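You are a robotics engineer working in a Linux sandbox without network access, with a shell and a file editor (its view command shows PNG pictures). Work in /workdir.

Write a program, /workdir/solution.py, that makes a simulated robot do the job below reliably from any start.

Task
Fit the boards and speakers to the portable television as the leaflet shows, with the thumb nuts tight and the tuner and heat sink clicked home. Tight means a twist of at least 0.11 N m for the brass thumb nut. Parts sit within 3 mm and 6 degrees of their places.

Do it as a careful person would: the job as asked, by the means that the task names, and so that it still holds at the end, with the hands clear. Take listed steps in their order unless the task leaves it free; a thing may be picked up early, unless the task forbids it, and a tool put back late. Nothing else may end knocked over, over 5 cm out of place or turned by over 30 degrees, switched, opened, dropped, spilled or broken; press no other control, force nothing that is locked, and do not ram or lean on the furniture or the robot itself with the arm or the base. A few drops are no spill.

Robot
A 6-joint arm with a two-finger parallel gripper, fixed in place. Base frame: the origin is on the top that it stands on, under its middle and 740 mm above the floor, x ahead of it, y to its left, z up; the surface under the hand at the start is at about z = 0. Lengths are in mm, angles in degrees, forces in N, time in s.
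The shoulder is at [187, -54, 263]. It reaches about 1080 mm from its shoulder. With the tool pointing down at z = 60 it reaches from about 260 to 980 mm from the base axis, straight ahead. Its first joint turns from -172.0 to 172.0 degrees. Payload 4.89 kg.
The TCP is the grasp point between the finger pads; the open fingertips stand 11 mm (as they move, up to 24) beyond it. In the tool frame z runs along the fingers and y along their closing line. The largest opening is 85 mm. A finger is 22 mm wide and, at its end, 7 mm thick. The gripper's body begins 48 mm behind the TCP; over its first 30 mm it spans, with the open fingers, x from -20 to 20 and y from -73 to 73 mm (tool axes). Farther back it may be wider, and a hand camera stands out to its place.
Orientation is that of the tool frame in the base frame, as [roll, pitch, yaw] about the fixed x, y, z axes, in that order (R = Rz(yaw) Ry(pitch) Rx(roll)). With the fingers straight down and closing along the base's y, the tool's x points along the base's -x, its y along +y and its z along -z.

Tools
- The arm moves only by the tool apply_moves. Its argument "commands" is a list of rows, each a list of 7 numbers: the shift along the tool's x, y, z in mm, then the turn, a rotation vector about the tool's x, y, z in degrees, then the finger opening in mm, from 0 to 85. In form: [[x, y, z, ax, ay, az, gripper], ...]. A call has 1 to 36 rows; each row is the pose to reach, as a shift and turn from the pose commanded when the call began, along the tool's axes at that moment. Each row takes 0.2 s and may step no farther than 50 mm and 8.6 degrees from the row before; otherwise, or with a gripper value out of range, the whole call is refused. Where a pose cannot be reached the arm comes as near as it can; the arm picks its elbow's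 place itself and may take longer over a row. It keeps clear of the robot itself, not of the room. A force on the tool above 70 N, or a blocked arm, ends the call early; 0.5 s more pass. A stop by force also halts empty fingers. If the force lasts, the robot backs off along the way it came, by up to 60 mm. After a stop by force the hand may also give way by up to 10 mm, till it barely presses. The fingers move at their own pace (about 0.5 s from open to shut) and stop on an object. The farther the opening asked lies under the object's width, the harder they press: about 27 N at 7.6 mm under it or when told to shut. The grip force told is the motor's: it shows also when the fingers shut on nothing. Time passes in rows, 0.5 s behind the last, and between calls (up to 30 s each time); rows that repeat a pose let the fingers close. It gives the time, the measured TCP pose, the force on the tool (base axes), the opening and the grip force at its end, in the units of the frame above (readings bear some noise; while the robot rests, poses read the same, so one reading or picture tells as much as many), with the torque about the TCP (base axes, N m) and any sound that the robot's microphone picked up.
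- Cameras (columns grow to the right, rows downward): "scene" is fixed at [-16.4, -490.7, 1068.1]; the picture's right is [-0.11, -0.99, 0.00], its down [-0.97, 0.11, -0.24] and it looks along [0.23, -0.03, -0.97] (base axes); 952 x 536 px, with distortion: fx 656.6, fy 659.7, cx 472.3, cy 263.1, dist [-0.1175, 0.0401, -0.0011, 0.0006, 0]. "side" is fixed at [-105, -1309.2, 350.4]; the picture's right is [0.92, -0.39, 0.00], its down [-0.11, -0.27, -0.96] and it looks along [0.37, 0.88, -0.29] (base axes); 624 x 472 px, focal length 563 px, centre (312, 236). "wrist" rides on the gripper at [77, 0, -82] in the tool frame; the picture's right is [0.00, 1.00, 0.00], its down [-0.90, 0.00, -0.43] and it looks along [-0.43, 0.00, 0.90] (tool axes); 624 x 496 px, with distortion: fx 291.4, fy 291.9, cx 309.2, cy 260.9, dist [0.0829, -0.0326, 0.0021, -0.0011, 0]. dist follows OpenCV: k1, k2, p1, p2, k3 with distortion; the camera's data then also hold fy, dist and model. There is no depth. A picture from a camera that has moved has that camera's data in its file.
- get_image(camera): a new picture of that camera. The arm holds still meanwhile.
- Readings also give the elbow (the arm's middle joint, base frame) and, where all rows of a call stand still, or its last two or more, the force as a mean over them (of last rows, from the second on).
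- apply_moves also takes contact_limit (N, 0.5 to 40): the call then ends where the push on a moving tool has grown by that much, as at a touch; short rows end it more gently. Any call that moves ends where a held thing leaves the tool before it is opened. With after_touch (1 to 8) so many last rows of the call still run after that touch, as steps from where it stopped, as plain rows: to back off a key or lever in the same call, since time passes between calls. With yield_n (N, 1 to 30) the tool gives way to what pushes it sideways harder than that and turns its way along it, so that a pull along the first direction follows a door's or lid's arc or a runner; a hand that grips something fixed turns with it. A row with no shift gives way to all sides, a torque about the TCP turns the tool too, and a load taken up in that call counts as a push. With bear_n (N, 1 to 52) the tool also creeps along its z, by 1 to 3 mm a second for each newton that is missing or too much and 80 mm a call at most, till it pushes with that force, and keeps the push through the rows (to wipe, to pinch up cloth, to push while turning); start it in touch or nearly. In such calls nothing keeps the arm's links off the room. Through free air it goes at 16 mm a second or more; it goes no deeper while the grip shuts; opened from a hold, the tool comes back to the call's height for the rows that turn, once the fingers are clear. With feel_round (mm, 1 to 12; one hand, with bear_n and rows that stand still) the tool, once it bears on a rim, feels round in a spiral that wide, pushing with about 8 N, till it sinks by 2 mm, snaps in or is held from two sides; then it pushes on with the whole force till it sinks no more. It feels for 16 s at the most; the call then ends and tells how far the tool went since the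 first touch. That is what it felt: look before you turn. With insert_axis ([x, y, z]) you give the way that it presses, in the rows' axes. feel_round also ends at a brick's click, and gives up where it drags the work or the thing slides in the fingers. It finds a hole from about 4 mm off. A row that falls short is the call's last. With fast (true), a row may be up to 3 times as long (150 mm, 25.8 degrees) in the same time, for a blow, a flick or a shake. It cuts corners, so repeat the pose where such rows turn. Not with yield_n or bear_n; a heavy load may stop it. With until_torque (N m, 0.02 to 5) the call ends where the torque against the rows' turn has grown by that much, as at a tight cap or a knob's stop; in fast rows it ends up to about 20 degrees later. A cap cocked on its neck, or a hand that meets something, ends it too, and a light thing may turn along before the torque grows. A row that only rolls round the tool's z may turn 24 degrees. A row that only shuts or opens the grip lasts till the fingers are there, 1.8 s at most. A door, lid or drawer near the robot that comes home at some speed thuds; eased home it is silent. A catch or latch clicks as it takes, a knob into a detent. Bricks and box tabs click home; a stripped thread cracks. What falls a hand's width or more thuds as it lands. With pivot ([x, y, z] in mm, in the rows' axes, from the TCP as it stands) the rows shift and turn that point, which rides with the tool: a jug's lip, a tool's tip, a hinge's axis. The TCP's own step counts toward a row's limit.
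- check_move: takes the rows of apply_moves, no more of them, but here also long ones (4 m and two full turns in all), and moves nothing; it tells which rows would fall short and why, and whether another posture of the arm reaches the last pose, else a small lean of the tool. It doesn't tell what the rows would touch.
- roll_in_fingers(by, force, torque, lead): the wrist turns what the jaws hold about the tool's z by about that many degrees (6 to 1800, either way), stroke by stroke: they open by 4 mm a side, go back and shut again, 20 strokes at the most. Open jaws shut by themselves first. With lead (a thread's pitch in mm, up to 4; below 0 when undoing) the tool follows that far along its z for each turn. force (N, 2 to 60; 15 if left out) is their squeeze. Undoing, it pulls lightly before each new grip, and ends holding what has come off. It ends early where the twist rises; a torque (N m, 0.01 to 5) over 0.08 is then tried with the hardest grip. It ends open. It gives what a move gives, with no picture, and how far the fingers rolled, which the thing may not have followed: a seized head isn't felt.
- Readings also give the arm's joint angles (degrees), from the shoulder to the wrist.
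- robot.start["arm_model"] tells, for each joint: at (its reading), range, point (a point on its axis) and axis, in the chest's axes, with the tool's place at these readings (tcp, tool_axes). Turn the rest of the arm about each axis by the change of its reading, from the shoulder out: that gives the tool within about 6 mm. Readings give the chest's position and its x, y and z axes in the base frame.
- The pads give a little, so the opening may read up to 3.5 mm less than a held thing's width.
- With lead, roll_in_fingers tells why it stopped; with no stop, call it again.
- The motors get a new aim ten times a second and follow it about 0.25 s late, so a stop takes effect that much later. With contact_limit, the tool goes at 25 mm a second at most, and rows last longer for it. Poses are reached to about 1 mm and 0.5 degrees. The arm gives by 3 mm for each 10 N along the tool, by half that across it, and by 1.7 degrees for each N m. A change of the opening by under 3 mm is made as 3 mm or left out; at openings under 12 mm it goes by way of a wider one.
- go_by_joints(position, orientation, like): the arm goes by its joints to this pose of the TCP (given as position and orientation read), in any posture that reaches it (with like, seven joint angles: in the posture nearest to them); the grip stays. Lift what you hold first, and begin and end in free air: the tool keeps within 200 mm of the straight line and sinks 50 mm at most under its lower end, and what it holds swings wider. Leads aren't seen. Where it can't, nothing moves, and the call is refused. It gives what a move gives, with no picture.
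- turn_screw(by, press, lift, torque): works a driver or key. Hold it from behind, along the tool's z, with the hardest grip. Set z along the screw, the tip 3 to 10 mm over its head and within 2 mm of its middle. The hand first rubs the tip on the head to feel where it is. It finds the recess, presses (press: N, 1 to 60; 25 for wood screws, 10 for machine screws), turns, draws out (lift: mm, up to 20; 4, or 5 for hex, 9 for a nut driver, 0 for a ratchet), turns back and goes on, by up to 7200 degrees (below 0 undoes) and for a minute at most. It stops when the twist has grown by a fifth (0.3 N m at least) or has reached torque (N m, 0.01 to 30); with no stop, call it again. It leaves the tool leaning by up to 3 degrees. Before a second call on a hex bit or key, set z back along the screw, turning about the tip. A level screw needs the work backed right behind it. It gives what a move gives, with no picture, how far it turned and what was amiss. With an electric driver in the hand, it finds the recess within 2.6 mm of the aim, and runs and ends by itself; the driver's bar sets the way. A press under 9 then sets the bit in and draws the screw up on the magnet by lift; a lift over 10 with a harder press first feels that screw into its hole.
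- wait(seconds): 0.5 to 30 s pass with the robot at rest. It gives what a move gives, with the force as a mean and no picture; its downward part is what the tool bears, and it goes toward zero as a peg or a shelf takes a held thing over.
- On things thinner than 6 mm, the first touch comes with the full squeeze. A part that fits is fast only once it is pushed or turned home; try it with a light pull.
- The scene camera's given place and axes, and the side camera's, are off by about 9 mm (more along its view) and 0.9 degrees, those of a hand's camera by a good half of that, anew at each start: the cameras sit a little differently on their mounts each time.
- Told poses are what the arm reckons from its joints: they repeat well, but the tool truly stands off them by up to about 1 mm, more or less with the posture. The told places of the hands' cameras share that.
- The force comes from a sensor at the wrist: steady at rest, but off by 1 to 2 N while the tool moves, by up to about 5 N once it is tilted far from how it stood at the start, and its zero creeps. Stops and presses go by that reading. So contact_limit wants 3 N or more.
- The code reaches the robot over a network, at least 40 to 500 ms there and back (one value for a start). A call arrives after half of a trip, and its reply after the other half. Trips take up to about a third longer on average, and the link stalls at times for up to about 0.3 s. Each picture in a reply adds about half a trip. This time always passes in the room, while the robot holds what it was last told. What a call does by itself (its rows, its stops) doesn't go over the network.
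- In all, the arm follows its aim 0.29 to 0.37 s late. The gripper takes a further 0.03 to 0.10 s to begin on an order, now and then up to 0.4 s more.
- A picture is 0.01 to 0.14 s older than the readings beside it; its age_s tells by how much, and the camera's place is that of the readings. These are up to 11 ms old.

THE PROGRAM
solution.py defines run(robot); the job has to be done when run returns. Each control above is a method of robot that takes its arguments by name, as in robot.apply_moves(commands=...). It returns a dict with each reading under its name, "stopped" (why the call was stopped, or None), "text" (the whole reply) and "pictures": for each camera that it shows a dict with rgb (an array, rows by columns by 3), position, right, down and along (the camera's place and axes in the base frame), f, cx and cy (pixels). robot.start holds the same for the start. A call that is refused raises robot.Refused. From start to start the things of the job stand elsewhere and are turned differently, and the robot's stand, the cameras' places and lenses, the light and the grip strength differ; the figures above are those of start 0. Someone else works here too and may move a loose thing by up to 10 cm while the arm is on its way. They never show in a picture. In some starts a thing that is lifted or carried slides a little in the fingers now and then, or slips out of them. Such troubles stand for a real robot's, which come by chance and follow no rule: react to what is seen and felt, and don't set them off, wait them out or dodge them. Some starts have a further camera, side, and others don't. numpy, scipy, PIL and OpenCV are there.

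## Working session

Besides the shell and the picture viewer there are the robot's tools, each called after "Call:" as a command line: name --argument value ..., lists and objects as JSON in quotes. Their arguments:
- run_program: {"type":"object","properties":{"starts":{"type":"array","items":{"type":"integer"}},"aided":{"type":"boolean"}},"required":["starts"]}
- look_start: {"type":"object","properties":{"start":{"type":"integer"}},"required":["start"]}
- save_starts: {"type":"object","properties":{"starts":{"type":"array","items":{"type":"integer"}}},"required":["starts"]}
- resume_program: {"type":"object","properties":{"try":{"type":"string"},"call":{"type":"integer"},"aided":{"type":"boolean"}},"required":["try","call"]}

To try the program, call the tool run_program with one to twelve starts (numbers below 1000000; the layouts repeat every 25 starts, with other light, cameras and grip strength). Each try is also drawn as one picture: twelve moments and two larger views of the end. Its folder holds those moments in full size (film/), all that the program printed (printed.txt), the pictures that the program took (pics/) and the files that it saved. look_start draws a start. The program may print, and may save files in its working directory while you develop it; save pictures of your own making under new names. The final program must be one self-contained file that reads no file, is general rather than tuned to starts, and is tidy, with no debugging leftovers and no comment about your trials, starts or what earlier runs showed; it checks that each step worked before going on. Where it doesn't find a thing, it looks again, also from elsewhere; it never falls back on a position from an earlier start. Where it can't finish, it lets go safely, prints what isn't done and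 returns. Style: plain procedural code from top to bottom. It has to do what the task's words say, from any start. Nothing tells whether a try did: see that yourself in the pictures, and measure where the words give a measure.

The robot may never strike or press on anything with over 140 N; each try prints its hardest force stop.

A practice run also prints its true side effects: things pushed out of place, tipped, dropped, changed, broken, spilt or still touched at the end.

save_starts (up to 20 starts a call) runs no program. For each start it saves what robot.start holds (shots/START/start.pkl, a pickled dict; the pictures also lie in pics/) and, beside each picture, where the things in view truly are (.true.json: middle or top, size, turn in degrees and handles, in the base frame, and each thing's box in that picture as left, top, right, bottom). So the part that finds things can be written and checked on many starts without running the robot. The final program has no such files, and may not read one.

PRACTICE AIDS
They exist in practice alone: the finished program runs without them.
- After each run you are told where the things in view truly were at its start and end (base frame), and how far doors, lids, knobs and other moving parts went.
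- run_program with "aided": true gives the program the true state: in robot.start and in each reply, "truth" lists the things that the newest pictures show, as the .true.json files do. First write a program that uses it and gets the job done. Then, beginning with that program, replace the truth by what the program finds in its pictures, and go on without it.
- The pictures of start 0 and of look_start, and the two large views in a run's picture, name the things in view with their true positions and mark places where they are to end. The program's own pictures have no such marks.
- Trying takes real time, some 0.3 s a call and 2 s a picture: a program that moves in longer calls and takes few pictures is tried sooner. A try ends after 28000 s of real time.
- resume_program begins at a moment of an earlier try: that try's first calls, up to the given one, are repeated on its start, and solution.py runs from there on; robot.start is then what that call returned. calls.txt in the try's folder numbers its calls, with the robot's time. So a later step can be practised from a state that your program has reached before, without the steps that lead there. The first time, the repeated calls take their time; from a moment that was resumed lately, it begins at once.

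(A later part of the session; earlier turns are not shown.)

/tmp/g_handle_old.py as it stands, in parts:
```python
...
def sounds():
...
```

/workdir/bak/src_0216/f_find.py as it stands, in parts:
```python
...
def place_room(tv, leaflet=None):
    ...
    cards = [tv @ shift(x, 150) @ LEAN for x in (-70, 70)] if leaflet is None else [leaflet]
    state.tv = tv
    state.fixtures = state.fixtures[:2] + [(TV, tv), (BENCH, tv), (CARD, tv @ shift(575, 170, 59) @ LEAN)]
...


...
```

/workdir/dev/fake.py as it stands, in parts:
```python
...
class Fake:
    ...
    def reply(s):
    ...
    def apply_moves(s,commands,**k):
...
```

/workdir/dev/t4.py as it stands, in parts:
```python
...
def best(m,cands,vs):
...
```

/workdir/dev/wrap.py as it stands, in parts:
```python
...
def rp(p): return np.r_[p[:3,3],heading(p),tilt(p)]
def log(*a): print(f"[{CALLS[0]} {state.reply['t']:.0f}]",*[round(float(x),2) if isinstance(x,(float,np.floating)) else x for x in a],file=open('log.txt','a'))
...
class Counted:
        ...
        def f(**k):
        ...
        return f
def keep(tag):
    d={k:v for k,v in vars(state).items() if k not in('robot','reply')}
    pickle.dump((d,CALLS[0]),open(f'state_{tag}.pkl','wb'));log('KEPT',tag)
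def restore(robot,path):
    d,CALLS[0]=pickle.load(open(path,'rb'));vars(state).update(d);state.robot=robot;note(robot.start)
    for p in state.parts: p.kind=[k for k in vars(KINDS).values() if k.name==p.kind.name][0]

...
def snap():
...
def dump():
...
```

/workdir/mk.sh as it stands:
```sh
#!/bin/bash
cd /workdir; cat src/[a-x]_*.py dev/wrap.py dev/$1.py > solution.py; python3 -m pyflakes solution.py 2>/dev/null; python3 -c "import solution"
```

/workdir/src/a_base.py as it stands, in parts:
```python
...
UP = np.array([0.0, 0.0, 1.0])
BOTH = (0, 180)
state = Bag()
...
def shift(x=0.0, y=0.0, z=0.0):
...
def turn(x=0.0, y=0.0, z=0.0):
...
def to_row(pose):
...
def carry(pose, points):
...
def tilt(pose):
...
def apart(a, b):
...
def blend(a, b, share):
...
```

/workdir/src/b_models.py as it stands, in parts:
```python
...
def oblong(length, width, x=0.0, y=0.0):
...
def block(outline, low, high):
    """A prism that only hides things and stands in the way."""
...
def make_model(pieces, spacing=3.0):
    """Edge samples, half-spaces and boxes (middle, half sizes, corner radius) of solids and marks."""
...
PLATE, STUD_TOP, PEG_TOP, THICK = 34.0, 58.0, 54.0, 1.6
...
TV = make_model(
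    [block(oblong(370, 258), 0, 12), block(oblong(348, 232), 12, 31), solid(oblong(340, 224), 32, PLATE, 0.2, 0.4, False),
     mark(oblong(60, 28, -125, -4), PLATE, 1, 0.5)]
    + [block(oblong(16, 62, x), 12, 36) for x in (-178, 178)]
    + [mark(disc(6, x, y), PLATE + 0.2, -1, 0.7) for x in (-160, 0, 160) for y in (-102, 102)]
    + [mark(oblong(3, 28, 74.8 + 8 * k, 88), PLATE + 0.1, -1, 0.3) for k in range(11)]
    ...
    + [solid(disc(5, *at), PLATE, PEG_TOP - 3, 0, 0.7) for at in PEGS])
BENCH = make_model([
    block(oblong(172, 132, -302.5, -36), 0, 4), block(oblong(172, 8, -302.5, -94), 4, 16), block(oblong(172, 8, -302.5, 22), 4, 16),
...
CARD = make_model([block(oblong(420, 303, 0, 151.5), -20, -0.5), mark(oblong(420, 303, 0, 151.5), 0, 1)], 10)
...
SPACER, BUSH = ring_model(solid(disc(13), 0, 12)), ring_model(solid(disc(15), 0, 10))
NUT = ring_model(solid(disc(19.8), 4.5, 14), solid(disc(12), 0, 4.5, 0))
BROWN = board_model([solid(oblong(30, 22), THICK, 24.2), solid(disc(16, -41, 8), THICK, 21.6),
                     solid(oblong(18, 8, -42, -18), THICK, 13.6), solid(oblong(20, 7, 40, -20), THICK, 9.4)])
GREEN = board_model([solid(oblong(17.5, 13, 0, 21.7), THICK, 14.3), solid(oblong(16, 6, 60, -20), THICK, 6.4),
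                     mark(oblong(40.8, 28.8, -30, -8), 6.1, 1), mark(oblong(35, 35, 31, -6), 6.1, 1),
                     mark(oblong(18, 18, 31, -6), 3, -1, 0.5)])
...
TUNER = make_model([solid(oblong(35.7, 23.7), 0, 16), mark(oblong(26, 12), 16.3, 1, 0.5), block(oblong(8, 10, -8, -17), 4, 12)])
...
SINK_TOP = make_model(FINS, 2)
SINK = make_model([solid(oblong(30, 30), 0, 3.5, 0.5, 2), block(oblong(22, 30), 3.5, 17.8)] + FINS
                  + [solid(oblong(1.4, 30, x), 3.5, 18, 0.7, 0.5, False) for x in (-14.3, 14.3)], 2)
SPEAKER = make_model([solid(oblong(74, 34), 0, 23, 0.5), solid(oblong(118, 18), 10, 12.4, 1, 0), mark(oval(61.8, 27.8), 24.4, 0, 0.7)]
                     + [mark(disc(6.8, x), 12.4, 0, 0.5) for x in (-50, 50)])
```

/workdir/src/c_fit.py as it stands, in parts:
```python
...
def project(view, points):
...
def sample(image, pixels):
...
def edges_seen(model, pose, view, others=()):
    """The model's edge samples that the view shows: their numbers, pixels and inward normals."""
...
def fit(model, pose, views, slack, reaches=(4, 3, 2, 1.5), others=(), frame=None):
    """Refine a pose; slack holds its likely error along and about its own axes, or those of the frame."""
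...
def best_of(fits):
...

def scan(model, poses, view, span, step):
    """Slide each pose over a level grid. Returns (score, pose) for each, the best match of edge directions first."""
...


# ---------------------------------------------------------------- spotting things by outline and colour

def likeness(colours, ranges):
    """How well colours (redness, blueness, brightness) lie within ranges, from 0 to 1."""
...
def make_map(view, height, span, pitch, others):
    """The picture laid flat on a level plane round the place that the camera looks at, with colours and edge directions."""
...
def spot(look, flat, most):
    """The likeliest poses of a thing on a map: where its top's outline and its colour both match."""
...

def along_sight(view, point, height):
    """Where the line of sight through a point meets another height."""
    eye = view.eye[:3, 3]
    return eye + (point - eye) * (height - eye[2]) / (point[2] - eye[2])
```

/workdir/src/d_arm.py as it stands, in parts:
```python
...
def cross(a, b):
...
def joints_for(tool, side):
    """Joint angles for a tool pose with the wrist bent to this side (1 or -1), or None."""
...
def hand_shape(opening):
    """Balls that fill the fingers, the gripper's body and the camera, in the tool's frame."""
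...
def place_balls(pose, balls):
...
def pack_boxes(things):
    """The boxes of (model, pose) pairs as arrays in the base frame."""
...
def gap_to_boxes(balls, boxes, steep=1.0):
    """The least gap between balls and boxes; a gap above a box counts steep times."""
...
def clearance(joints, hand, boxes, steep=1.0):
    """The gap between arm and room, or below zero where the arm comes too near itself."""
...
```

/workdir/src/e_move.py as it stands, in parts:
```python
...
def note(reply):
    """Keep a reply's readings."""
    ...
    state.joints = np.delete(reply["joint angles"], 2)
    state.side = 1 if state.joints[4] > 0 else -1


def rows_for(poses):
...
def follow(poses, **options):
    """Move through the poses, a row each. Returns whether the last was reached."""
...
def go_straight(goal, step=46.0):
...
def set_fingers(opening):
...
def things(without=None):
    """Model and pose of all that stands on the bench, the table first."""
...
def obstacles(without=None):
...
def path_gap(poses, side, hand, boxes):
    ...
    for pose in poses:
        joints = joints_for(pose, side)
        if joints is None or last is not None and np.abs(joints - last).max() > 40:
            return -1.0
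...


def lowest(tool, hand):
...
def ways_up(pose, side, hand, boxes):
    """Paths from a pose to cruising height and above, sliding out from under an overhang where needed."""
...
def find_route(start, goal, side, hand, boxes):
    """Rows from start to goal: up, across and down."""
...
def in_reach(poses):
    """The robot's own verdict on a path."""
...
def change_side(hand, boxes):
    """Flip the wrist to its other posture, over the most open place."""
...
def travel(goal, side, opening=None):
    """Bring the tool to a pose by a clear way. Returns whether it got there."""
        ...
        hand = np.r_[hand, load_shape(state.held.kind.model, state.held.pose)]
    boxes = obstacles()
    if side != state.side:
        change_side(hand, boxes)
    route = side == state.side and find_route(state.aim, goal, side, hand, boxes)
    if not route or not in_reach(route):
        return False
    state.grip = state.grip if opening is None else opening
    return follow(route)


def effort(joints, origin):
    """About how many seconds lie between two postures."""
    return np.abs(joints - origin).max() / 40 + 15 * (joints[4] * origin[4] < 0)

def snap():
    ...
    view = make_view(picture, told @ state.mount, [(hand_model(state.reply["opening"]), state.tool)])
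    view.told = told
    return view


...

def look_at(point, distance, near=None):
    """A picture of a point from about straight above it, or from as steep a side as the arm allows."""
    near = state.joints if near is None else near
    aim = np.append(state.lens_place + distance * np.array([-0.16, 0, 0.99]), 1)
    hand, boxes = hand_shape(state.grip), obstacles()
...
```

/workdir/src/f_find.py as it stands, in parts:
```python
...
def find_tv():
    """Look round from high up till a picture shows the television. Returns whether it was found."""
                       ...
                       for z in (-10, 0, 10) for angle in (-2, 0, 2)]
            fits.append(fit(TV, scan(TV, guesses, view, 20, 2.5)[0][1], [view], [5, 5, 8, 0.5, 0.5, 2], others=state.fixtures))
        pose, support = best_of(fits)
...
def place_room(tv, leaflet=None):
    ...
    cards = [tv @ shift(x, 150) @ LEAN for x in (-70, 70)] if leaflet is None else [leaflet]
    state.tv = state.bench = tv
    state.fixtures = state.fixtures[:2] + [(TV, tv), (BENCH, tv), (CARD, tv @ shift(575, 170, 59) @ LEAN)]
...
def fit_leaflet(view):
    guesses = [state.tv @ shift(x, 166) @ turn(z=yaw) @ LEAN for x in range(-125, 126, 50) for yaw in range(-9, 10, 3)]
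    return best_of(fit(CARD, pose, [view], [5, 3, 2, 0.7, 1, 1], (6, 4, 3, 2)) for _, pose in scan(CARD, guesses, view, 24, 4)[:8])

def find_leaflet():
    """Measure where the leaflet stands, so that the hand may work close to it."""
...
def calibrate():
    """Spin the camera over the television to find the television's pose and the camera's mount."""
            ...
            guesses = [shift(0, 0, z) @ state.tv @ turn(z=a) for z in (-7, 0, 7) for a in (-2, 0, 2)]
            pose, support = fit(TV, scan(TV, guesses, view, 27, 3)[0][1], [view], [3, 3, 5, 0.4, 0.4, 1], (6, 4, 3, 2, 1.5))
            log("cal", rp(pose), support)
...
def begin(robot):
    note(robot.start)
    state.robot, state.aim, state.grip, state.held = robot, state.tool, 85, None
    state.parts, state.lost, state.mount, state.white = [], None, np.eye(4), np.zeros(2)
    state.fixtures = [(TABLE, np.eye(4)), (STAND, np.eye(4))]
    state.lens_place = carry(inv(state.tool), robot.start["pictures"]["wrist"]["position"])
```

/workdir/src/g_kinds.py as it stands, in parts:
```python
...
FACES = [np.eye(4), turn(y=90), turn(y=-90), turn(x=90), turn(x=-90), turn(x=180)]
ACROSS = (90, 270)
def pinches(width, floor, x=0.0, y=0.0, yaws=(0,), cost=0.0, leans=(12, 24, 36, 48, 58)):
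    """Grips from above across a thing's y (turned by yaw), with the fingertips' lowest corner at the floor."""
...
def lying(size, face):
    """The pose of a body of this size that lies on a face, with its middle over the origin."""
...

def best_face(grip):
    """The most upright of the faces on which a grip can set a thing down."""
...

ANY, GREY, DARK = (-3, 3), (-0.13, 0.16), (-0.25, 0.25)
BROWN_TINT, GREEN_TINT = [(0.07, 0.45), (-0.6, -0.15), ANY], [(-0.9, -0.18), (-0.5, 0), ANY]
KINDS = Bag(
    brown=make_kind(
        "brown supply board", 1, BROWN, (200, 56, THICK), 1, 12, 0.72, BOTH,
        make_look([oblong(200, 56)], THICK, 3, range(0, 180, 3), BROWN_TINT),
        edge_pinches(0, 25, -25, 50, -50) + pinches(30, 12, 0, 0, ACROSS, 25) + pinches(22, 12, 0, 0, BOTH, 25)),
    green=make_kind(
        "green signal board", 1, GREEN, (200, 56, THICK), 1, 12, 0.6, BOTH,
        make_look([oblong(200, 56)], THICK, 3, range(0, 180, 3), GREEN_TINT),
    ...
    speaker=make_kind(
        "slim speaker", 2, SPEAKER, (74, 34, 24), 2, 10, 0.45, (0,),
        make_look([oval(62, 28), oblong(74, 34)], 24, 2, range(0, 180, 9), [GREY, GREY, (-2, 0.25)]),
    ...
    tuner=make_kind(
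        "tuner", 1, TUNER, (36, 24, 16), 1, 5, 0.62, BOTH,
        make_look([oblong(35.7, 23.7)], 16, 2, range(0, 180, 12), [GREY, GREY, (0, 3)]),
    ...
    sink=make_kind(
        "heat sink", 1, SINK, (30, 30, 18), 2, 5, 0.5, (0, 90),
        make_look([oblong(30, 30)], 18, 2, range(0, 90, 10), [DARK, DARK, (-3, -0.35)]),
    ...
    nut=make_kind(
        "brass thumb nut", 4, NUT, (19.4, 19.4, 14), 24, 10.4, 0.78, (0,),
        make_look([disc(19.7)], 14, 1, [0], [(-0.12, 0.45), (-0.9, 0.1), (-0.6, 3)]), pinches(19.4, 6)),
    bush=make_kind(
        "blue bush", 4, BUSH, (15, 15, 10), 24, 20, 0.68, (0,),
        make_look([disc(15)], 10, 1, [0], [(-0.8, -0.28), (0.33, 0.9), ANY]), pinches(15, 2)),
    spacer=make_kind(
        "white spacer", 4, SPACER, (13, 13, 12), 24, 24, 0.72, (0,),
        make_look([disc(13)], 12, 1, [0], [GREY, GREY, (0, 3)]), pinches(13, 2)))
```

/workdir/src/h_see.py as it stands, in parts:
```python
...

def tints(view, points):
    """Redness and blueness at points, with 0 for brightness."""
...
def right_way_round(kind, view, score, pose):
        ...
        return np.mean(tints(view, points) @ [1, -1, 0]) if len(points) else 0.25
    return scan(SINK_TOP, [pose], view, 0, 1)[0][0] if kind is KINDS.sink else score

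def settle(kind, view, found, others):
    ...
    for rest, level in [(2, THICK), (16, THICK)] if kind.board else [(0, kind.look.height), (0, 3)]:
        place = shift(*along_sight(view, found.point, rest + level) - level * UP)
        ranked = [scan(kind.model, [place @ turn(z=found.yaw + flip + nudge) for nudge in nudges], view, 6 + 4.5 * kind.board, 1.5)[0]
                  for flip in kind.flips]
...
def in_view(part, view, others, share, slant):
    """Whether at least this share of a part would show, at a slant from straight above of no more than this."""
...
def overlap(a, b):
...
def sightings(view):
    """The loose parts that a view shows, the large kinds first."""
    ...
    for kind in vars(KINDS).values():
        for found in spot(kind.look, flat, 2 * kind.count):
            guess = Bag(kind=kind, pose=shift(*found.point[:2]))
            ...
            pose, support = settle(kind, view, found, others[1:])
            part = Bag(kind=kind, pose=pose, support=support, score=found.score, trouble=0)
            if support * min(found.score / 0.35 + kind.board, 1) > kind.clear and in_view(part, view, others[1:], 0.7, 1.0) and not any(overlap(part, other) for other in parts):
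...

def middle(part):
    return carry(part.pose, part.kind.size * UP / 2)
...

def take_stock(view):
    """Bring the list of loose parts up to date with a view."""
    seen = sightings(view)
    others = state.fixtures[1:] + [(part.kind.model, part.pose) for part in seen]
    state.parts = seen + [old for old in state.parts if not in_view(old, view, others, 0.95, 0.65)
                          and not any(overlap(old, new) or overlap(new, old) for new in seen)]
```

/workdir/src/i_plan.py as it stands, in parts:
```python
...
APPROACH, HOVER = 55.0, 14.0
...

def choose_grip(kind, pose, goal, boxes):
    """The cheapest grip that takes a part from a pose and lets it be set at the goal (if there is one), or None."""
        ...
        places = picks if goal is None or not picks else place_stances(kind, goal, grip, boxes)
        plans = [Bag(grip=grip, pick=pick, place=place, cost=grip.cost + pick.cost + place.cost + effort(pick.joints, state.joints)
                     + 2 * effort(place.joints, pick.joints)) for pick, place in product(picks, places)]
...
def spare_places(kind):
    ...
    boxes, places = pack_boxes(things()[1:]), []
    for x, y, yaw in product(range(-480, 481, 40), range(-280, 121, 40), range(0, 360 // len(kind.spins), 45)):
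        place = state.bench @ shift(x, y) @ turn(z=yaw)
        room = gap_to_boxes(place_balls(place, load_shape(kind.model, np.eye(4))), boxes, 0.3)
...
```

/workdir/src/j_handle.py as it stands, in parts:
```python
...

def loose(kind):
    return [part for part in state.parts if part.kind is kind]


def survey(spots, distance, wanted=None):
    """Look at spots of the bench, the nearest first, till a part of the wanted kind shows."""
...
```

```bash
cd /workdir && python3 - <<'EOF'
import re
def sub(path, old, new, count=1):
    s=open(path).read()
    assert old in s,(path,old)
    open(path,'w').write(s.replace(old,new) if count==0 else s.replace(old,new,count))
s=open('src/c_fit.py').read()
a=s.index('def scan(');b=s.index('# ---------------------------------------------------------------- spotting')
s=s[:a]+'''def scan(model, poses, views, span, step):
    """Slide each pose over a level grid. Returns (score, pose) for each, the best match of edge directions first."""
    line = np.arange(-span, span + step / 2, step)
    grid = np.array([(x, y, 0) for x in line for y in line])
    grains = [cv2.GaussianBlur(view.grain, (0, 0), max(0.6 * step * view.focus[0] / norm(poses[0][:3, 3] - view.eye[:3, 3]), 0.3))
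              for view in views]
    results = []
    for pose in poses:
        scores, total = np.zeros(len(grid)), 0.15 * model.weight.sum() * len(views)
        for view, grain in zip(views, grains):
            seen, _, normals = edges_seen(model, pose, view)
            if len(seen):
                wanted = np.c_[normals[:, 0] ** 2 - normals[:, 1] ** 2, 2 * normals.prod(1)] * model.weight[seen, None]
                found = sample(grain, project(view, carry(pose, model.points[seen]) + grid[:, None]))
                scores, total = scores + (found * wanted).sum((1, 2)), total + model.weight[seen].sum()
        results.append((scores.max() / total, shift(*grid[scores.argmax()]) @ pose))
    return sorted(results, key=lambda result: -result[0])


def match(model, pose, views):
    """How well the pictures' edges run as the model's do at this pose: about 0 by chance, 0.5 at best."""
    return scan(model, [pose], views, 0, 0.5)[0][0]


'''+s[b:]
open('src/c_fit.py','w').write(s)
sub('src/f_find.py','scan(TV, guesses, view, 20','scan(TV, guesses, [view], 20')
sub('src/f_find.py','scan(CARD, guesses, view, 24','scan(CARD, guesses, [view], 24')
sub('src/f_find.py','scan(TV, guesses, view, 27','scan(TV, guesses, [view], 27')
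sub('src/f_find.py','''    state.parts, state.lost, state.mount, state.white = [], None, np.eye(4), np.zeros(2)
''','''    state.mount, state.white, state.snapped = np.eye(4), np.zeros(2), False
    state.parts, state.lookouts, state.duds, state.fumbled, state.lost = [], [], [], set(), None
''')
sub('src/e_move.py','''    state.side = 1 if state.joints[4] > 0 else -1
''','''    state.side = 1 if state.joints[4] > 0 else -1
    state.sounds.append(reply.get("heard"))
''')
sub('src/f_find.py','''    note(robot.start)
    state.robot''','''    state.sounds = []
    note(robot.start)
    state.robot''')
sub('src/f_find.py','state.mount, state.white, state.snapped = np.eye(4), np.zeros(2), False','state.mount, state.white = np.eye(4), np.zeros(2)')
sub('src/e_move.py','''    boxes = obstacles()
    if side != state.side:
        change_side(hand, boxes)
    route = side == state.side and find_route(state.aim, goal, side, hand, boxes)
    if not route or not in_reach(route):
        return False
    state.grip = state.grip if opening is None else opening
    return follow(route)
''','''    boxes = obstacles()
    if not ways_up(state.aim, state.side, hand, boxes):
        follow(line(state.aim, shift(0, 0, 30) @ state.aim, 5), contact_limit=8)
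    if side != state.side:
        change_side(hand, boxes)
    route = side == state.side and find_route(state.aim, goal, side, hand, boxes)
    if not route or not in_reach(route):
        return False
    if state.held:
        route = [pose for a, b in zip([state.aim] + route, route) for pose in line(a, b, 20)]
    state.grip = state.grip if opening is None else opening
    return follow(route)
''')
sub('src/e_move.py','''    view.told = told
    return view''','''    view.told, view.tool, view.side, view.grip = told, state.tool, state.side, state.grip
    return view''')
sub('src/e_move.py','''def look_at(point, distance, near=None):''','''def look_at(point, distance, near=None, slant=9):''')
sub('src/e_move.py','''    aim = np.append(state.lens_place + distance * np.array([-0.16, 0, 0.99]), 1)''','''    aim = np.append(state.lens_place + carry(turn(y=-slant), distance * UP), 1)''')

s=open('src/g_kinds.py').read()
a=s.index('def best_face');b=s.index('ANY, GREY')
s=s[:a]+'''def resting(kind, grip):
    """The most upright pose over the origin in which a grip can set a thing down, raised till the hand clears the table."""
    upright = (face for face in FACES if (face @ grip.pose)[2, 2] < -0.45 and abs((face @ grip.pose)[2, 1]) < 0.4)
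    pose = lying(kind.size, next(upright, FACES[0]))
    return shift(0, 0, max(3 - lowest(pose @ grip.pose, hand_shape(grip.release)), 0)) @ pose


def rescue_grips(size, faces):
    """Grips for a thing that has fallen over."""
    grips = []
    for face in faces:
        length, width, height = np.abs(face[:3, :3]) @ size
        for (across, yaws), floor in product(((width, BOTH), (length, ACROSS)), np.arange(2, 0.7 * height, height / 5)):
            for grip in pinches(across, floor, 0, 0, yaws, 60 + 2 * floor, (20, 33, 45)):
                grips.append(Bag(**{**vars(grip), "pose": inv(lying(size, face)) @ grip.pose}))
    return grips


def make_kind(name, model, size, turns, entry, seat, clear, flips, look, grips):
    """size: its body's box. turns: in how many ways it fits its place. entry: how far it slides on.

    seat: how high over its place it may bear once it has slid on. clear: the least support of a sighting.
    flips: the turns that its outline leaves open.
    """
    board, ring, boxes = size[0] > 100, turns > 2, pack_boxes([(model, np.eye(4))])
    faces = [] if board else FACES[1:3] + FACES[5:] if ring else FACES[1:]
    grips = [grip for grip in grips + rescue_grips(size, faces)
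             if gap_to_boxes(place_balls(grip.pose, hand_shape(grip.width + 4)), boxes) > 0.7]
    if ring:
        lies = [turn(y=angle) for angle in range(0, 181 if model is NUT else 91, 45)]
    else:
        lean = min(1200 / size[0], 30)
        lies = FACES[:1] + faces + [turn(x=20), turn(x=-20), turn(y=lean), turn(y=-lean)]
    return Bag(name=name, model=model, plain=Bag(**{**vars(model), "weight": model.weight ** 0.3}), size=np.array(size),
               radius=norm(model.points[:, :2], axis=1).max(), board=board, ring=ring, entry=entry, seat=seat,
               clear=clear, flips=flips, look=look, lies=lies, grips=sorted(grips, key=lambda grip: grip.cost),
               spins=[turn(z=angle) for angle in np.arange(turns) * 360 / turns],
               slack=np.array([4, 4, 8 * board, 10 * board, 5 * board, 5 * (not ring)]))


'''+s[b:]
for old,new in [('"brown supply board", 1, BROWN, (200, 56, THICK), 1, 12,','"brown supply board", BROWN, (200, 56, THICK), 1, 12, 4,'),
 ('"green signal board", 1, GREEN, (200, 56, THICK), 1, 12,','"green signal board", GREEN, (200, 56, THICK), 1, 12, 4,'),
 ('"slim speaker", 2, SPEAKER, (74, 34, 24), 2, 10,','"slim speaker", SPEAKER, (74, 34, 24), 2, 10, 3.5,'),
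 ('"tuner", 1, TUNER, (36, 24, 16), 1, 5,','"tuner", TUNER, (36, 24, 16), 1, 5, 3.4,'),
 ('"heat sink", 1, SINK, (30, 30, 18), 2, 5,','"heat sink", SINK, (30, 30, 18), 2, 5, 3.4,'),
 ('"brass thumb nut", 4, NUT, (19.4, 19.4, 14), 24, 10.4,','"brass thumb nut", NUT, (19.4, 19.4, 14), 24, 10.4, 6.3,'),
 ('"blue bush", 4, BUSH, (15, 15, 10), 24, 20,','"blue bush", BUSH, (15, 15, 10), 24, 20, 5,'),
 ('"white spacer", 4, SPACER, (13, 13, 12), 24, 24,','"white spacer", SPACER, (13, 13, 12), 24, 24, 5,')]:
    assert old in s; s=s.replace(old,new)
open('src/g_kinds.py','w').write(s)

s=open('src/h_see.py').read()
s=s.replace("scan(SINK_TOP, [pose], view, 0, 1)[0][0]","scan(SINK_TOP, [pose], [view], 0, 1)[0][0]")
s=s.replace("for nudge in nudges], view, 6 +","for nudge in nudges], [view], 6 +")
s=s.replace("spot(kind.look, flat, 2 * kind.count)","spot(kind.look, flat, 8 if kind.ring else 4 if kind is KINDS.speaker else 2)")
a=s.index('def middle(part)')
s=s[:a]+'''def take_stock(view):
    """Bring the list of loose parts up to date with a view."""
    seen, kept = sightings(view), []
    others = state.fixtures[1:] + [(part.kind.model, part.pose) for part in seen]
    for old in state.parts:
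        same = [new for new in seen if overlap(old, new) or overlap(new, old)]
        for new in same:
            new.trouble = old.trouble
        if not same and (not in_view(old, view, others, 0.95, 0.65) or scan(old.kind.plain, [old.pose], [view], 3, 1)[0][0] > 0.22):
            kept.append(old)
    state.parts = seen + kept


# ---------------------------------------------------------------- finding a part that has fallen

def middle(part):
    return carry(part.pose, part.kind.size * UP / 2)


def ground_under(eye, point):
    """The level of the first broad surface that a line of sight through a point meets."""
    boxes, level = pack_boxes(state.fixtures), 0.0
    for centre, axes, half in zip(boxes.middle, boxes.axes, boxes.size):
        top = centre[2] + half[2]
        local = (along_sight(eye, point, top + 4) - centre) @ axes
        if level < top < 75 and axes[2, 2] > 0.99 and half[:2].min() > 12.5 and np.all(np.abs(local[:2]) < half[:2]):
            level = top
    return level


def suspect(kind, view, before, others):
    """Where most has changed to a kind's colour since an earlier picture from the same place, as a part, or None."""
    flat = make_map(view, 8, 1.1 * view.eye[2, 3], 1.2, others)
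    change = cv2.GaussianBlur(sample(view.log, project(view, flat.points)) - sample(before.log, project(before, flat.points)), (0, 0), 1.2)
    change = np.clip(norm(change - np.median(change[flat.visible > 0.5], axis=0), axis=2) / 0.08 - 0.6, 0, 1) * (flat.visible > 0.99)
    score = cv2.GaussianBlur(change * (0.1 + likeness(flat.colours, kind.look.colour)), (0, 0), 0.45 * kind.radius / flat.pitch)
    while score.max() > 0.16:
        y, x = np.unravel_index(score.argmax(), score.shape)
        eye = view.eye[:3, 3]
        point = along_sight(eye, flat.points[y, x], ground_under(eye, flat.points[y, x]) + kind.size[2] / 2)
        part = Bag(kind=kind, pose=shift(*point - kind.size * UP / 2), support=0, trouble=-1, eye=eye)
        log("suspect", kind.name, point, score.max())
        if all(norm(point - known)> kind.radius + 5 for known in state.duds + [middle(other) for other in loose(kind)]):
            return part
        cv2.circle(score, (int(x), int(y)), int(1.5 * kind.radius / flat.pitch), 0, -1)
    return None


def come_to_rest(kind, pose):
    """The pose itself, or, where it is nearly so, the pose that lies flat on a face and on the surface beneath."""
    centre = carry(pose, kind.size * UP / 2)
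    axis = max(np.r_[pose[:3, :3].T, -pose[:3, :3].T], key=lambda axis: axis[2])
    if kind.board or axis[2] < np.cos(np.radians(min(240 / kind.radius, 12))):
        return pose
    level = turn(*np.degrees(cross(axis, UP))) @ shift(*-centre) @ pose
    height = ground_under(centre + 100 * UP, centre) + np.abs(level[2, :3]) @ kind.size / 2
    return shift(*centre[:2], height if abs(height - centre[2]) < 3 else centre[2]) @ level


def settle_stray(part, views):
    """Fit a part's model near its place in every way that it may lie. Returns the part as it lies, or None."""
    kind, fits = part.kind, []
    eye, point = getattr(part, "eye", middle(part) + 100 * UP), middle(part)
    ground, grade = ground_under(eye, point), 1 + kind.radius / 60
    for lie in kind.lies:
        rest = lying(kind.size, lie)
        half = carry(rest, kind.size * UP / 2)[2]
        yaws = [0] if kind.ring and abs(lie[2, 2]) > 0.99 else np.arange(0, 360, min(500 / kind.radius, 15))
        guesses = [shift(*along_sight(eye, point, ground + rise + half) - half * UP) @ turn(z=yaw) @ rest
                   for rise in np.arange(0, 30, 6 * grade) for yaw in yaws]
        for _, pose in scan(kind.plain, guesses, views, 7 + 0.22 * kind.radius, 1.4 * grade)[:3]:
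            pose, support = fit(kind.plain, pose, views, [2, 2, 3, 7, 7, 5 * (not kind.ring)], (3 * grade, 2 * grade, 2, 1.5))
            fits.append((Bag(kind=kind, pose=come_to_rest(kind, pose), support=support, trouble=part.trouble), match(kind.plain, pose, views)))
    found, score = best_of(fits)
    log("stray", kind.name, [(round(tilt(p.pose)), round(float(s), 2)) for p, s in sorted(fits, key=lambda f: -f[1])[:7]], rp(found.pose), found.support)
    return found if score > 0.24 else None


'''
s=s.replace('''def tints(view''','''def loose(kind):
    return [part for part in state.parts if part.kind is kind]


def tints(view''')
s=s.replace("along_sight(view, found.point","along_sight(view.eye[:3, 3], found.point")
s=s.replace("part = Bag(kind=kind, pose=pose, support=support, score=found.score, trouble=0)","part = Bag(kind=kind, pose=pose, support=support, trouble=0)")
open('src/h_see.py','w').write(s)
sub('src/f_find.py',"along_sight(view, found.point","along_sight(view.eye[:3, 3], found.point")
sub('src/c_fit.py','''def along_sight(view, point, height):
    """Where the line of sight through a point meets another height."""
    eye = view.eye[:3, 3]
''','''def along_sight(eye, point, height):
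    """Where the line of sight through a point meets another height."""
''')

sub('src/i_plan.py','''        joints = joints_for(pose, side)
        gap''','''        joints = joints_for(pose, side) if pose[2, 2] < -0.45 else None
        gap''')
sub('src/i_plan.py','''        plans = [Bag(grip=grip, pick=pick, place=place, cost=grip.cost + pick.cost''','''        cost = grip.cost if goal is not None or not picks else grip.cost + rest_cost(kind, grip)
        plans = [Bag(grip=grip, pick=pick, place=place, cost=cost + pick.cost''')
sub('src/i_plan.py','''def choose_grip(''','''def rest_cost(kind, grip):
    """How badly a grip sets a thing down: on its side, or from a height."""
    pose = resting(kind, grip)
    return 2 * tilt(pose) + 3 * (pose[2, 3] - lying(kind.size, pose @ inv(shift(*carry(inv(pose), (0, 0, 0)) * -1)))[2, 3])


def choose_grip(''')
EOF
```

```text
(no output)
```

```bash
cd /workdir && python3 - <<'EOF'
import re
def sub(path, old, new):
    s=open(path).read()
    assert old in s,(path,old)
    open(path,'w').write(s.replace(old,new))
s=open('src/i_plan.py').read()
a=s.index('def rest_cost');b=s.index('def choose_grip')
s=s[:a]+s[b:]
s=s.replace("        cost = grip.cost if goal is not None or not picks else grip.cost + rest_cost(kind, grip)\n","""        cost = grip.cost
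        if goal is None and picks:
            rest, drop = resting(kind, grip)
            cost += 2 * tilt(rest) + 3 * drop
""")
s=s.replace("range(0, 360 // len(kind.spins), 45)):","range(0, 360, 45)):")
open('src/i_plan.py','w').write(s)
sub('src/g_kinds.py','''    """The most upright pose over the origin in which a grip can set a thing down, raised till the hand clears the table."""''','''    """The most upright pose in which a grip can set a thing down, and how far it must drop for the hand to clear the table."""''')
sub('src/g_kinds.py','''    return shift(0, 0, max(3 - lowest(pose @ grip.pose, hand_shape(grip.release)), 0)) @ pose''','''    return pose, max(3 - lowest(pose @ grip.pose, hand_shape(grip.release)), 0)''')
sub('src/f_find.py',"state.parts, state.lookouts, state.duds, state.fumbled, state.lost = [], [], [], set(), None","state.parts, state.lookouts, state.duds, state.fumbled = [], [], [], set()")
sub('src/b_models.py',"BENCH = make_model([","TV_SPACE = make_model([block(oblong(352, 236), 0, 75)])\nBENCH = make_model([")
EOF
cat > src/j_handle.py <<'EOF'
# ---------------------------------------------------------------- searching

BENCH_SPOTS = [(-370, 150), (-370, -80), (0, -240), (330, -200), (330, 130)]
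MORE_SPOTS = [(0, 140), (200, 140), (-200, 140), (330, 260), (-370, 290), (450, -40), (280, -40), (450, -260), (200, -260),
              (-200, -260), (-450, -240), (-480, 30)]


def survey(spots, distance):
    """Look at spots of the bench, the nearest first. Yields each view."""
    points = [carry(state.tv, (x, y, 0)) for x, y in spots]
    while points:
        points.sort(key=lambda point: norm(point[:2] - state.tool[:2, 3]))
        view = look_at(points.pop(0), distance)
        if view:
            take_stock(view)
            log("survey", {n: len(loose(k)) for n, k in vars(KINDS).items() if loose(k)})
            yield view


def watch_tv():
    """Picture the television as it is now, so that a part that falls on it later will stand out."""
    view = look_at(carry(state.tv, (0, -10, PLATE)), 370)
    state.tv_views = [view] if view else []


def search(kind, due):
    """Look again from the earlier viewpoints, then from new ones, till the parts that are due are accounted for."""
    lookouts = [(view, []) for view in state.tv_views] + [(view, [(TV_SPACE, state.tv)]) for view in state.lookouts]
    for before, screens in sorted(lookouts, key=lambda lookout: apart(lookout[0].eye, state.tool)):
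        if not travel(before.tool, before.side, before.grip):
            continue
        view = snap()
        take_stock(view)
        log("search", kind.name, len(loose(kind)), due, before.call)
        if len(loose(kind)) >= due:
            return True
        part = suspect(kind, view, before, screens)
        if part:
            state.parts.append(part)
            state.fumbled.add(kind.name)
            return True
    state.duds.clear()
    return any(len(loose(kind)) >= due for _ in survey(MORE_SPOTS, 280))


def forget(part):
    state.parts = [other for other in state.parts if other is not part]


def look_closely(part, goal):
    """Look at a part from close by; from two sides where it may have fallen over. Returns it, or None, and the views."""
    kind, point = part.kind, middle(part)
    if kind.name in state.fumbled:
        rolled = state.joints - [0, 0, 0, 0, 0, 110 * np.sign(state.joints[5])]
        views = [look_at(point, 165 + kind.radius, None, 25)]
        rolled = state.joints - [0, 0, 0, 0, 0, np.copysign(110, state.joints[5])]
        views.append(look_at(point, 165 + kind.radius, rolled, 25))
    else:
        plan = make_plan(part, goal)
        views = [look_at(part.pose[:3, 3], 190 + 0.7 * kind.radius, plan and plan.pick.joints)]
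    views = [view for view in views if view]
    for view in views:
        take_stock(view)
    if kind.name in state.fumbled:
        forget(part)
        found = views and settle_stray(part, views)
        if found:
            state.parts = [other for other in state.parts if not overlap(other, found)] + [found]
            return found, views
        state.duds.append(point)
    near = [other for other in loose(kind) if norm(middle(other) - point) < 25]
    if not near: log("NOT SEEN", kind.name)
    return min(near, key=lambda other: norm(middle(other) - point), default=None), views


# ---------------------------------------------------------------- picking up

def holding():
    return state.held is not None and abs(state.reply["opening"] - state.held.width) < 4.5


def creep(goal, limit, step=2.0):
    """Go straight to a tool pose till the push reaches the limit. Returns how far above it the tool stopped."""
    start = state.aim
    if not follow(line(start, goal, step) + [goal], contact_limit=limit):
        way = goal[:3, 3] - start[:3, 3]
        state.aim = blend(start, goal, np.clip((state.tool[:3, 3] - start[:3, 3]) @ way / (way @ way + 1e-9), 0, 1))
    log("creep", state.tool[:3, 3] - goal[:3, 3], state.reply["contact_force"], (state.reply["stopped"] or "")[:30], state.reply.get("heard"))
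    return state.tool[2, 3] - goal[2, 3]


def comes_free():
    """Try the held part with a light pull. Returns whether it came along."""
    return creep(shift(0, 0, 8) @ state.aim, 7, 4) > -2.5


def let_go(opening):
    """Open the fingers and draw them up and away."""
    set_fingers(min(opening, 85))
    state.held = None
    clear = shift(0, 0, 12) @ state.aim @ shift(0, 0, -12)
    follow(line(state.aim, clear, 12) + line(clear, shift(0, 0, 33) @ clear, 25))


def pick_up(part, views, goal):
    """Check that the part is still there, grip it and check the grip. Returns whether it is held."""
    kind, plan = part.kind, make_plan(part, goal)
    if not plan or not travel(plan.pick.pose @ shift(0, 0, -APPROACH), plan.pick.side, plan.grip.opening):
        log("NO WAY" if plan else "NO PLAN", kind.name, rp(part.pose))
        part.trouble += 1
        return False
    log("look", kind.name, rp(part.pose), part.support, "grip", plan.grip.cost, plan.grip.width, "cost", plan.cost, plan.pick.side)
    forget(part)
    view, others, usual = snap(), things()[1:], min(kind.clear, part.support)
    slack = kind.slack / 2 if kind.board or tilt(part.pose) < 1 else np.array([1, 1, 1, 2, 2, 2 * (not kind.ring)])
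    pose, support = fit(kind.model, part.pose @ kind.spins[plan.pick.number], [view], slack, others=others)
    log("hover", rp(pose), support)
    if support < 0.75 * usual or apart(pose, part.pose) > 4:
        log("MOVED")
        return False
    pose = fit(kind.model, pose, [view, *views], slack + [0, 0, 1, 0, 0, 0], (2, 1.5), others)[0]
    tool = pose @ plan.grip.pose
    if go_straight(tool @ shift(0, 0, -30), 25) and creep(tool, 6, 5) < 2.5:
        set_fingers(plan.grip.width - 9)
        seen, support = fit(kind.model, pose, [snap()], slack * [0.8, 0.8, 0.2, 0.2, 0.4, 0.8], others=others)
        log("grip", state.reply["opening"], state.reply["finger_force"], state.reply["contact_force"], to_row(inv(pose) @ seen), support)
        state.held = Bag(kind=kind, pose=inv(seen) @ state.tool, width=plan.grip.width, release=plan.grip.release)
        if holding() and support > 0.4 * usual and comes_free():
            return True
    log("MISSED")
    state.fumbled.add(kind.name)
    let_go(plan.grip.opening)
    return False


# ---------------------------------------------------------------- setting parts in place

def measure_hold(view):
    """Find how the held part sits in the fingers now."""
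    held = state.held
    pose, frame = state.tool @ inv(held.pose), state.tool @ shift(0, 0, 18)
    same = fit(held.kind.model, pose, [view], [0.5, 0.4, 0.5, 0.5, 1, 0.5 * (not held.kind.ring)], frame=frame)
    log("hand", to_row(inv(frame) @ same[0] @ inv(pose) @ frame), same[1], state.reply["opening"])
    held.pose = inv(same[0]) @ state.tool


def aim_at(goal, view):
    """The goal as this view of the television has it."""
    others = state.fixtures[3:] + [(state.held.kind.model, state.tool @ inv(state.held.pose))]
    tv, support = fit(TV, state.tv, [view], [1, 1, 1, 0.1, 0.1, 0.15], (3, 2, 1.5), others, goal)
    log("tv", to_row(inv(goal) @ tv @ inv(state.tv) @ goal), support)
    return tv @ inv(state.tv) @ goal if support > 0.4 else goal


def carry_over(goal):
    """Bring the held part over a goal. Returns the goal turned as the part will come down on it, or None."""
    kind = state.held.kind
    options = place_stances(kind, goal, state.held, obstacles())
    for stance in sorted(options, key=lambda stance: stance.cost + effort(stance.joints, state.joints))[:3]:
        if holding() and travel(shift(0, 0, kind.entry + HOVER) @ stance.pose, stance.side):
            return goal @ kind.spins[stance.number]
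    log("CARRY FAILED", len(options), state.reply["stopped"], state.reply["opening"], rp(state.tool))
    return None


def feel_in():
    """Feel round for the hole with the held part, pressing straight down."""
    down = (-UP @ state.aim[:3, :3]).tolist()
    note(state.robot.apply_moves(commands=rows_for([state.aim] * 3), bear_n=8, feel_round=4, insert_axis=down))
    log("felt", state.tool[:3, 3] - state.aim[:3, 3], state.reply["contact_force"], state.reply["stopped"])
    state.aim = state.tool


def click_home():
    """Push the held part down till it snaps in. Returns whether it was heard to, or else resists a light pull."""
    if "snap" not in state.sounds:
        creep(shift(0, 0, -12) @ state.aim, 24, 0.6)
    go_straight(shift(0, 0, 0.3 * max(state.reply["contact_force"][2], 0)) @ state.aim)
    return "snap" in state.sounds or not comes_free()


def set_on(goal):
    """Carry the held part over its goal, slide it on, click it home if it snaps, and let go. Returns whether that worked."""
    held, kind = state.held, state.held.kind
    goal = carry_over(goal)
    state.sounds.clear()
    for _ in range(2 * (goal is not None)):
        view = snap()
        measure_hold(view)
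        tool = aim_at(goal, view) @ held.pose
        go_straight(shift(0, 0, kind.entry + 3) @ tool, 6)
        if not holding():
            break
        if creep(shift(0, 0, -1.5) @ tool, 5) - 1.5 > kind.seat and holding():
            log("BLOCKED", state.tool[2, 3] - tool[2, 3])
            feel_in()
        if holding() and state.tool[2, 3] - tool[2, 3] < kind.seat and (kind not in SNAPPING or click_home()):
            let_go(held.release)
            return True
        go_straight(shift(0, 0, kind.entry + HOVER + tool[2, 3] - state.aim[2, 3]) @ state.aim, 6)
    return False


def put_aside(goal):
    """Set the held part down on the table, if possible where a new grip will bring it to the goal, and let go."""
    held, kind, boxes = state.held, state.held.kind, obstacles()
    rest, drop = resting(kind, held)
    places = (shift(0, 0, drop) @ place @ rest for place in spare_places(kind))
    places = list(islice((place for place in places if place_stances(kind, place, held, boxes)), 24))
    good = (place for place in places if tilt(rest) < 1 and choose_grip(kind, shift(0, 0, -drop) @ place, goal, boxes))
    for place in chain(islice(good, 2), places[::8]):
        place = carry_over(place)
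        if not holding():
            return
        if place is not None:
            measure_hold(snap())
            creep(shift(0, 0, -2) @ place @ held.pose, 5)
            break
    else:
        creep(shift(0, 0, -state.tool[2, 3]) @ state.aim, 5, 5)
    pose = shift(0, 0, 2 - drop) @ state.tool @ inv(held.pose)
    log("PUT ASIDE", rp(pose), drop)
    if holding():
        state.parts.append(Bag(kind=kind, pose=pose, support=0, trouble=0))
    let_go(held.release)


def tighten(goal):
    """Run the nut on the stud down with the wrist and tighten it. Returns whether the twist was reached."""
    boxes, hand = obstacles(), hand_shape(30)
    options = []
    for side in (1, -1):
        tools = [shift(0, 0, 5.5) @ goal @ spin @ KINDS.nut.grips[0].pose for spin in KINDS.nut.spins]
        joints = [joints_for(tool, side) for tool in tools]
        free = {round(j[5]): clearance(j, hand, boxes, 3) > 2 for j in joints if j is not None}
        for tool, j in zip(tools, joints):
            if j is not None and free[round(j[5])]:
                room = min([abs(roll - j[5]) for roll in free if not free[roll]] + [172 - abs(j[5]), 125])
                options.append((effort(j, state.joints) - room / 3, len(options), tool, side))
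    for _, _, tool, side in sorted(options)[:3]:
        if travel(shift(0, 0, 20) @ tool, side, 28) and creep(tool, 6, 5) < 2:
            break
    else:
        return False
    for _ in range(3):
        note(state.robot.roll_in_fingers(by=1440, force=15, torque=0.15, lead=0.8))
        state.aim, state.grip = state.tool, 28
        log("rolled", state.reply.get("fingers rolled"), state.reply["stopped"], state.reply.get("heard"), state.tool[2, 3] - tool[2, 3], state.joints[5])
        tight = "torque" in (state.reply["stopped"] or "")
        if tight:
            break
    let_go(28)
    return tight


def off_goal(kind, pose, goal):
    """How far the farthest edge of a part lies from where it belongs."""
    points = kind.model.points
    return min(norm(carry(pose, points) - carry(goal @ spin, points), axis=1).max() for spin in kind.spins)


def seated(kind, goal):
    """Whether a picture shows the part at its goal."""
    views = [snap()]
    poses = [fit(kind.model, shift(0, 0, z) @ goal, views, [0.3, 0.3, 2, 1, 1, 0.5], others=state.fixtures[2:])[0] for z in (0, 3)]
    pose, score = best_of((pose, match(kind.plain, pose, views)) for pose in poses)
    log("seat", to_row(inv(goal) @ pose), score, off_goal(kind, pose, goal))
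    return score > 0.15 and off_goal(kind, pose, goal) < 2.5


def fit_part(kind, goal, due):
    """Fetch one of the parts of this kind that are still due and fit it at the goal. Returns whether that worked."""
    vain = 0
    for _ in range(16):
        if len(loose(kind)) < due and vain < 2:
            vain += not search(kind, due)
        if not loose(kind):
            continue
        part, views = look_closely(min(loose(kind), key=lambda part: 1000 * part.trouble + apart(part.pose, goal)), goal)
        if part is None:
            continue
        there = kind not in SNAPPING and off_goal(kind, part.pose, goal) < 3.5 + 4.5 * (kind is KINDS.nut)
        if there:
            forget(part)
        elif not pick_up(part, views, goal):
            continue
        elif not set_on(goal):
            if holding():
                put_aside(goal)
            else: log("SLIP", rp(state.tool))
            state.held = None
            state.fumbled.add(kind.name)
            continue
        if tighten(goal) and seated(kind, goal) if kind is KINDS.nut else there or seated(kind, goal) or kind in SNAPPING:
            state.fixtures.append((kind.model, goal))
            state.duds.clear()
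            return True
        log("NOT SEATED")
        state.parts.append(Bag(kind=kind, pose=goal, support=0, trouble=-1))
        state.fumbled.add(kind.name)
    return False


EOF
python3 - <<'EOF'
import re
def sub(path, old, new):
    s=open(path).read()
    assert old in s,(path,old)
    open(path,'w').write(s.replace(old,new))
sub('/workdir/src/j_handle.py',"        rolled = state.joints - [0, 0, 0, 0, 0, 110 * np.sign(state.joints[5])]\n","")
sub('/workdir/src/j_handle.py',"kind not in SNAPPING","not kind.snaps")
sub('/workdir/src/j_handle.py',"kind in SNAPPING","kind.snaps")
sub('/workdir/src/g_kinds.py',"board=board, ring=ring,","board=board, ring=ring, snaps=model is TUNER or model is SINK,")
sub('/workdir/src/i_plan.py',"state.bench @","state.tv @")
sub('/workdir/src/f_find.py',"state.tv = state.bench = tv","state.tv = tv")
EOF
cat > dev/m5.py <<'EOF'
def job(robot,first=0,skip=()):
    for n,(kind,place) in list(enumerate(STEPS))[first:]:
        if n in skip: continue
        watch_tv();keep(n)
        if not fit_part(kind,state.tv@place,sum(k is kind for k,_ in STEPS[n:])): print('FAILED',n,kind.name);return
    watch_tv();print('ALL DONE')
def run(robot):
    robot=Counted(robot);begin(robot)
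    try:
        if not find_tv() or not calibrate(): print('NO TV');return
        find_leaflet();state.lookouts=list(survey(BENCH_SPOTS,380));job(robot)
    except Exception:
        import traceback;t=traceback.format_exc();log(t);print('CRASH',t.splitlines()[-1])
    finally: dump()
EOF
python3 - <<'EOF'
s=open('/workdir/dev/wrap.py').read()
s=s.replace("""    d={k:v for k,v in vars(state).items() if k not in('robot','reply')}
""","""    d={k:v for k,v in vars(state).items() if k not in('robot','reply')}
    for k in('lookouts','tv_views'): d[k]=[thin(v) for v in d.get(k,[])]
""")
s=s.replace("def keep(tag):","""def thin(v): return Bag(**{**vars(v),'rgb':np.round(v.rgb).astype(np.uint8),'log':None,'grain':None})
def thick(v): v.rgb=v.rgb.astype(np.float32);v.log=np.log(v.rgb+10);return v
def keep(tag):""")
s=s.replace("    for p in state.parts: p.kind","    state.lookouts=[thick(v) for v in state.lookouts];state.tv_views=[thick(v) for v in state.tv_views]\n    for p in state.parts: p.kind")
open('/workdir/dev/wrap.py','w').write(s)
EOF
./mk.sh m5; grep -n "kind in\b\|KINDS\.[a-z]*)" src/*.py | head
```

```text
src/h_see.py:60:    for kind in vars(KINDS).values():
src/j_handle.py:281:        there = not kind.snaps and off_goal(kind, part.pose, goal) < 3.5 + 4.5 * (kind is KINDS.nut)
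```

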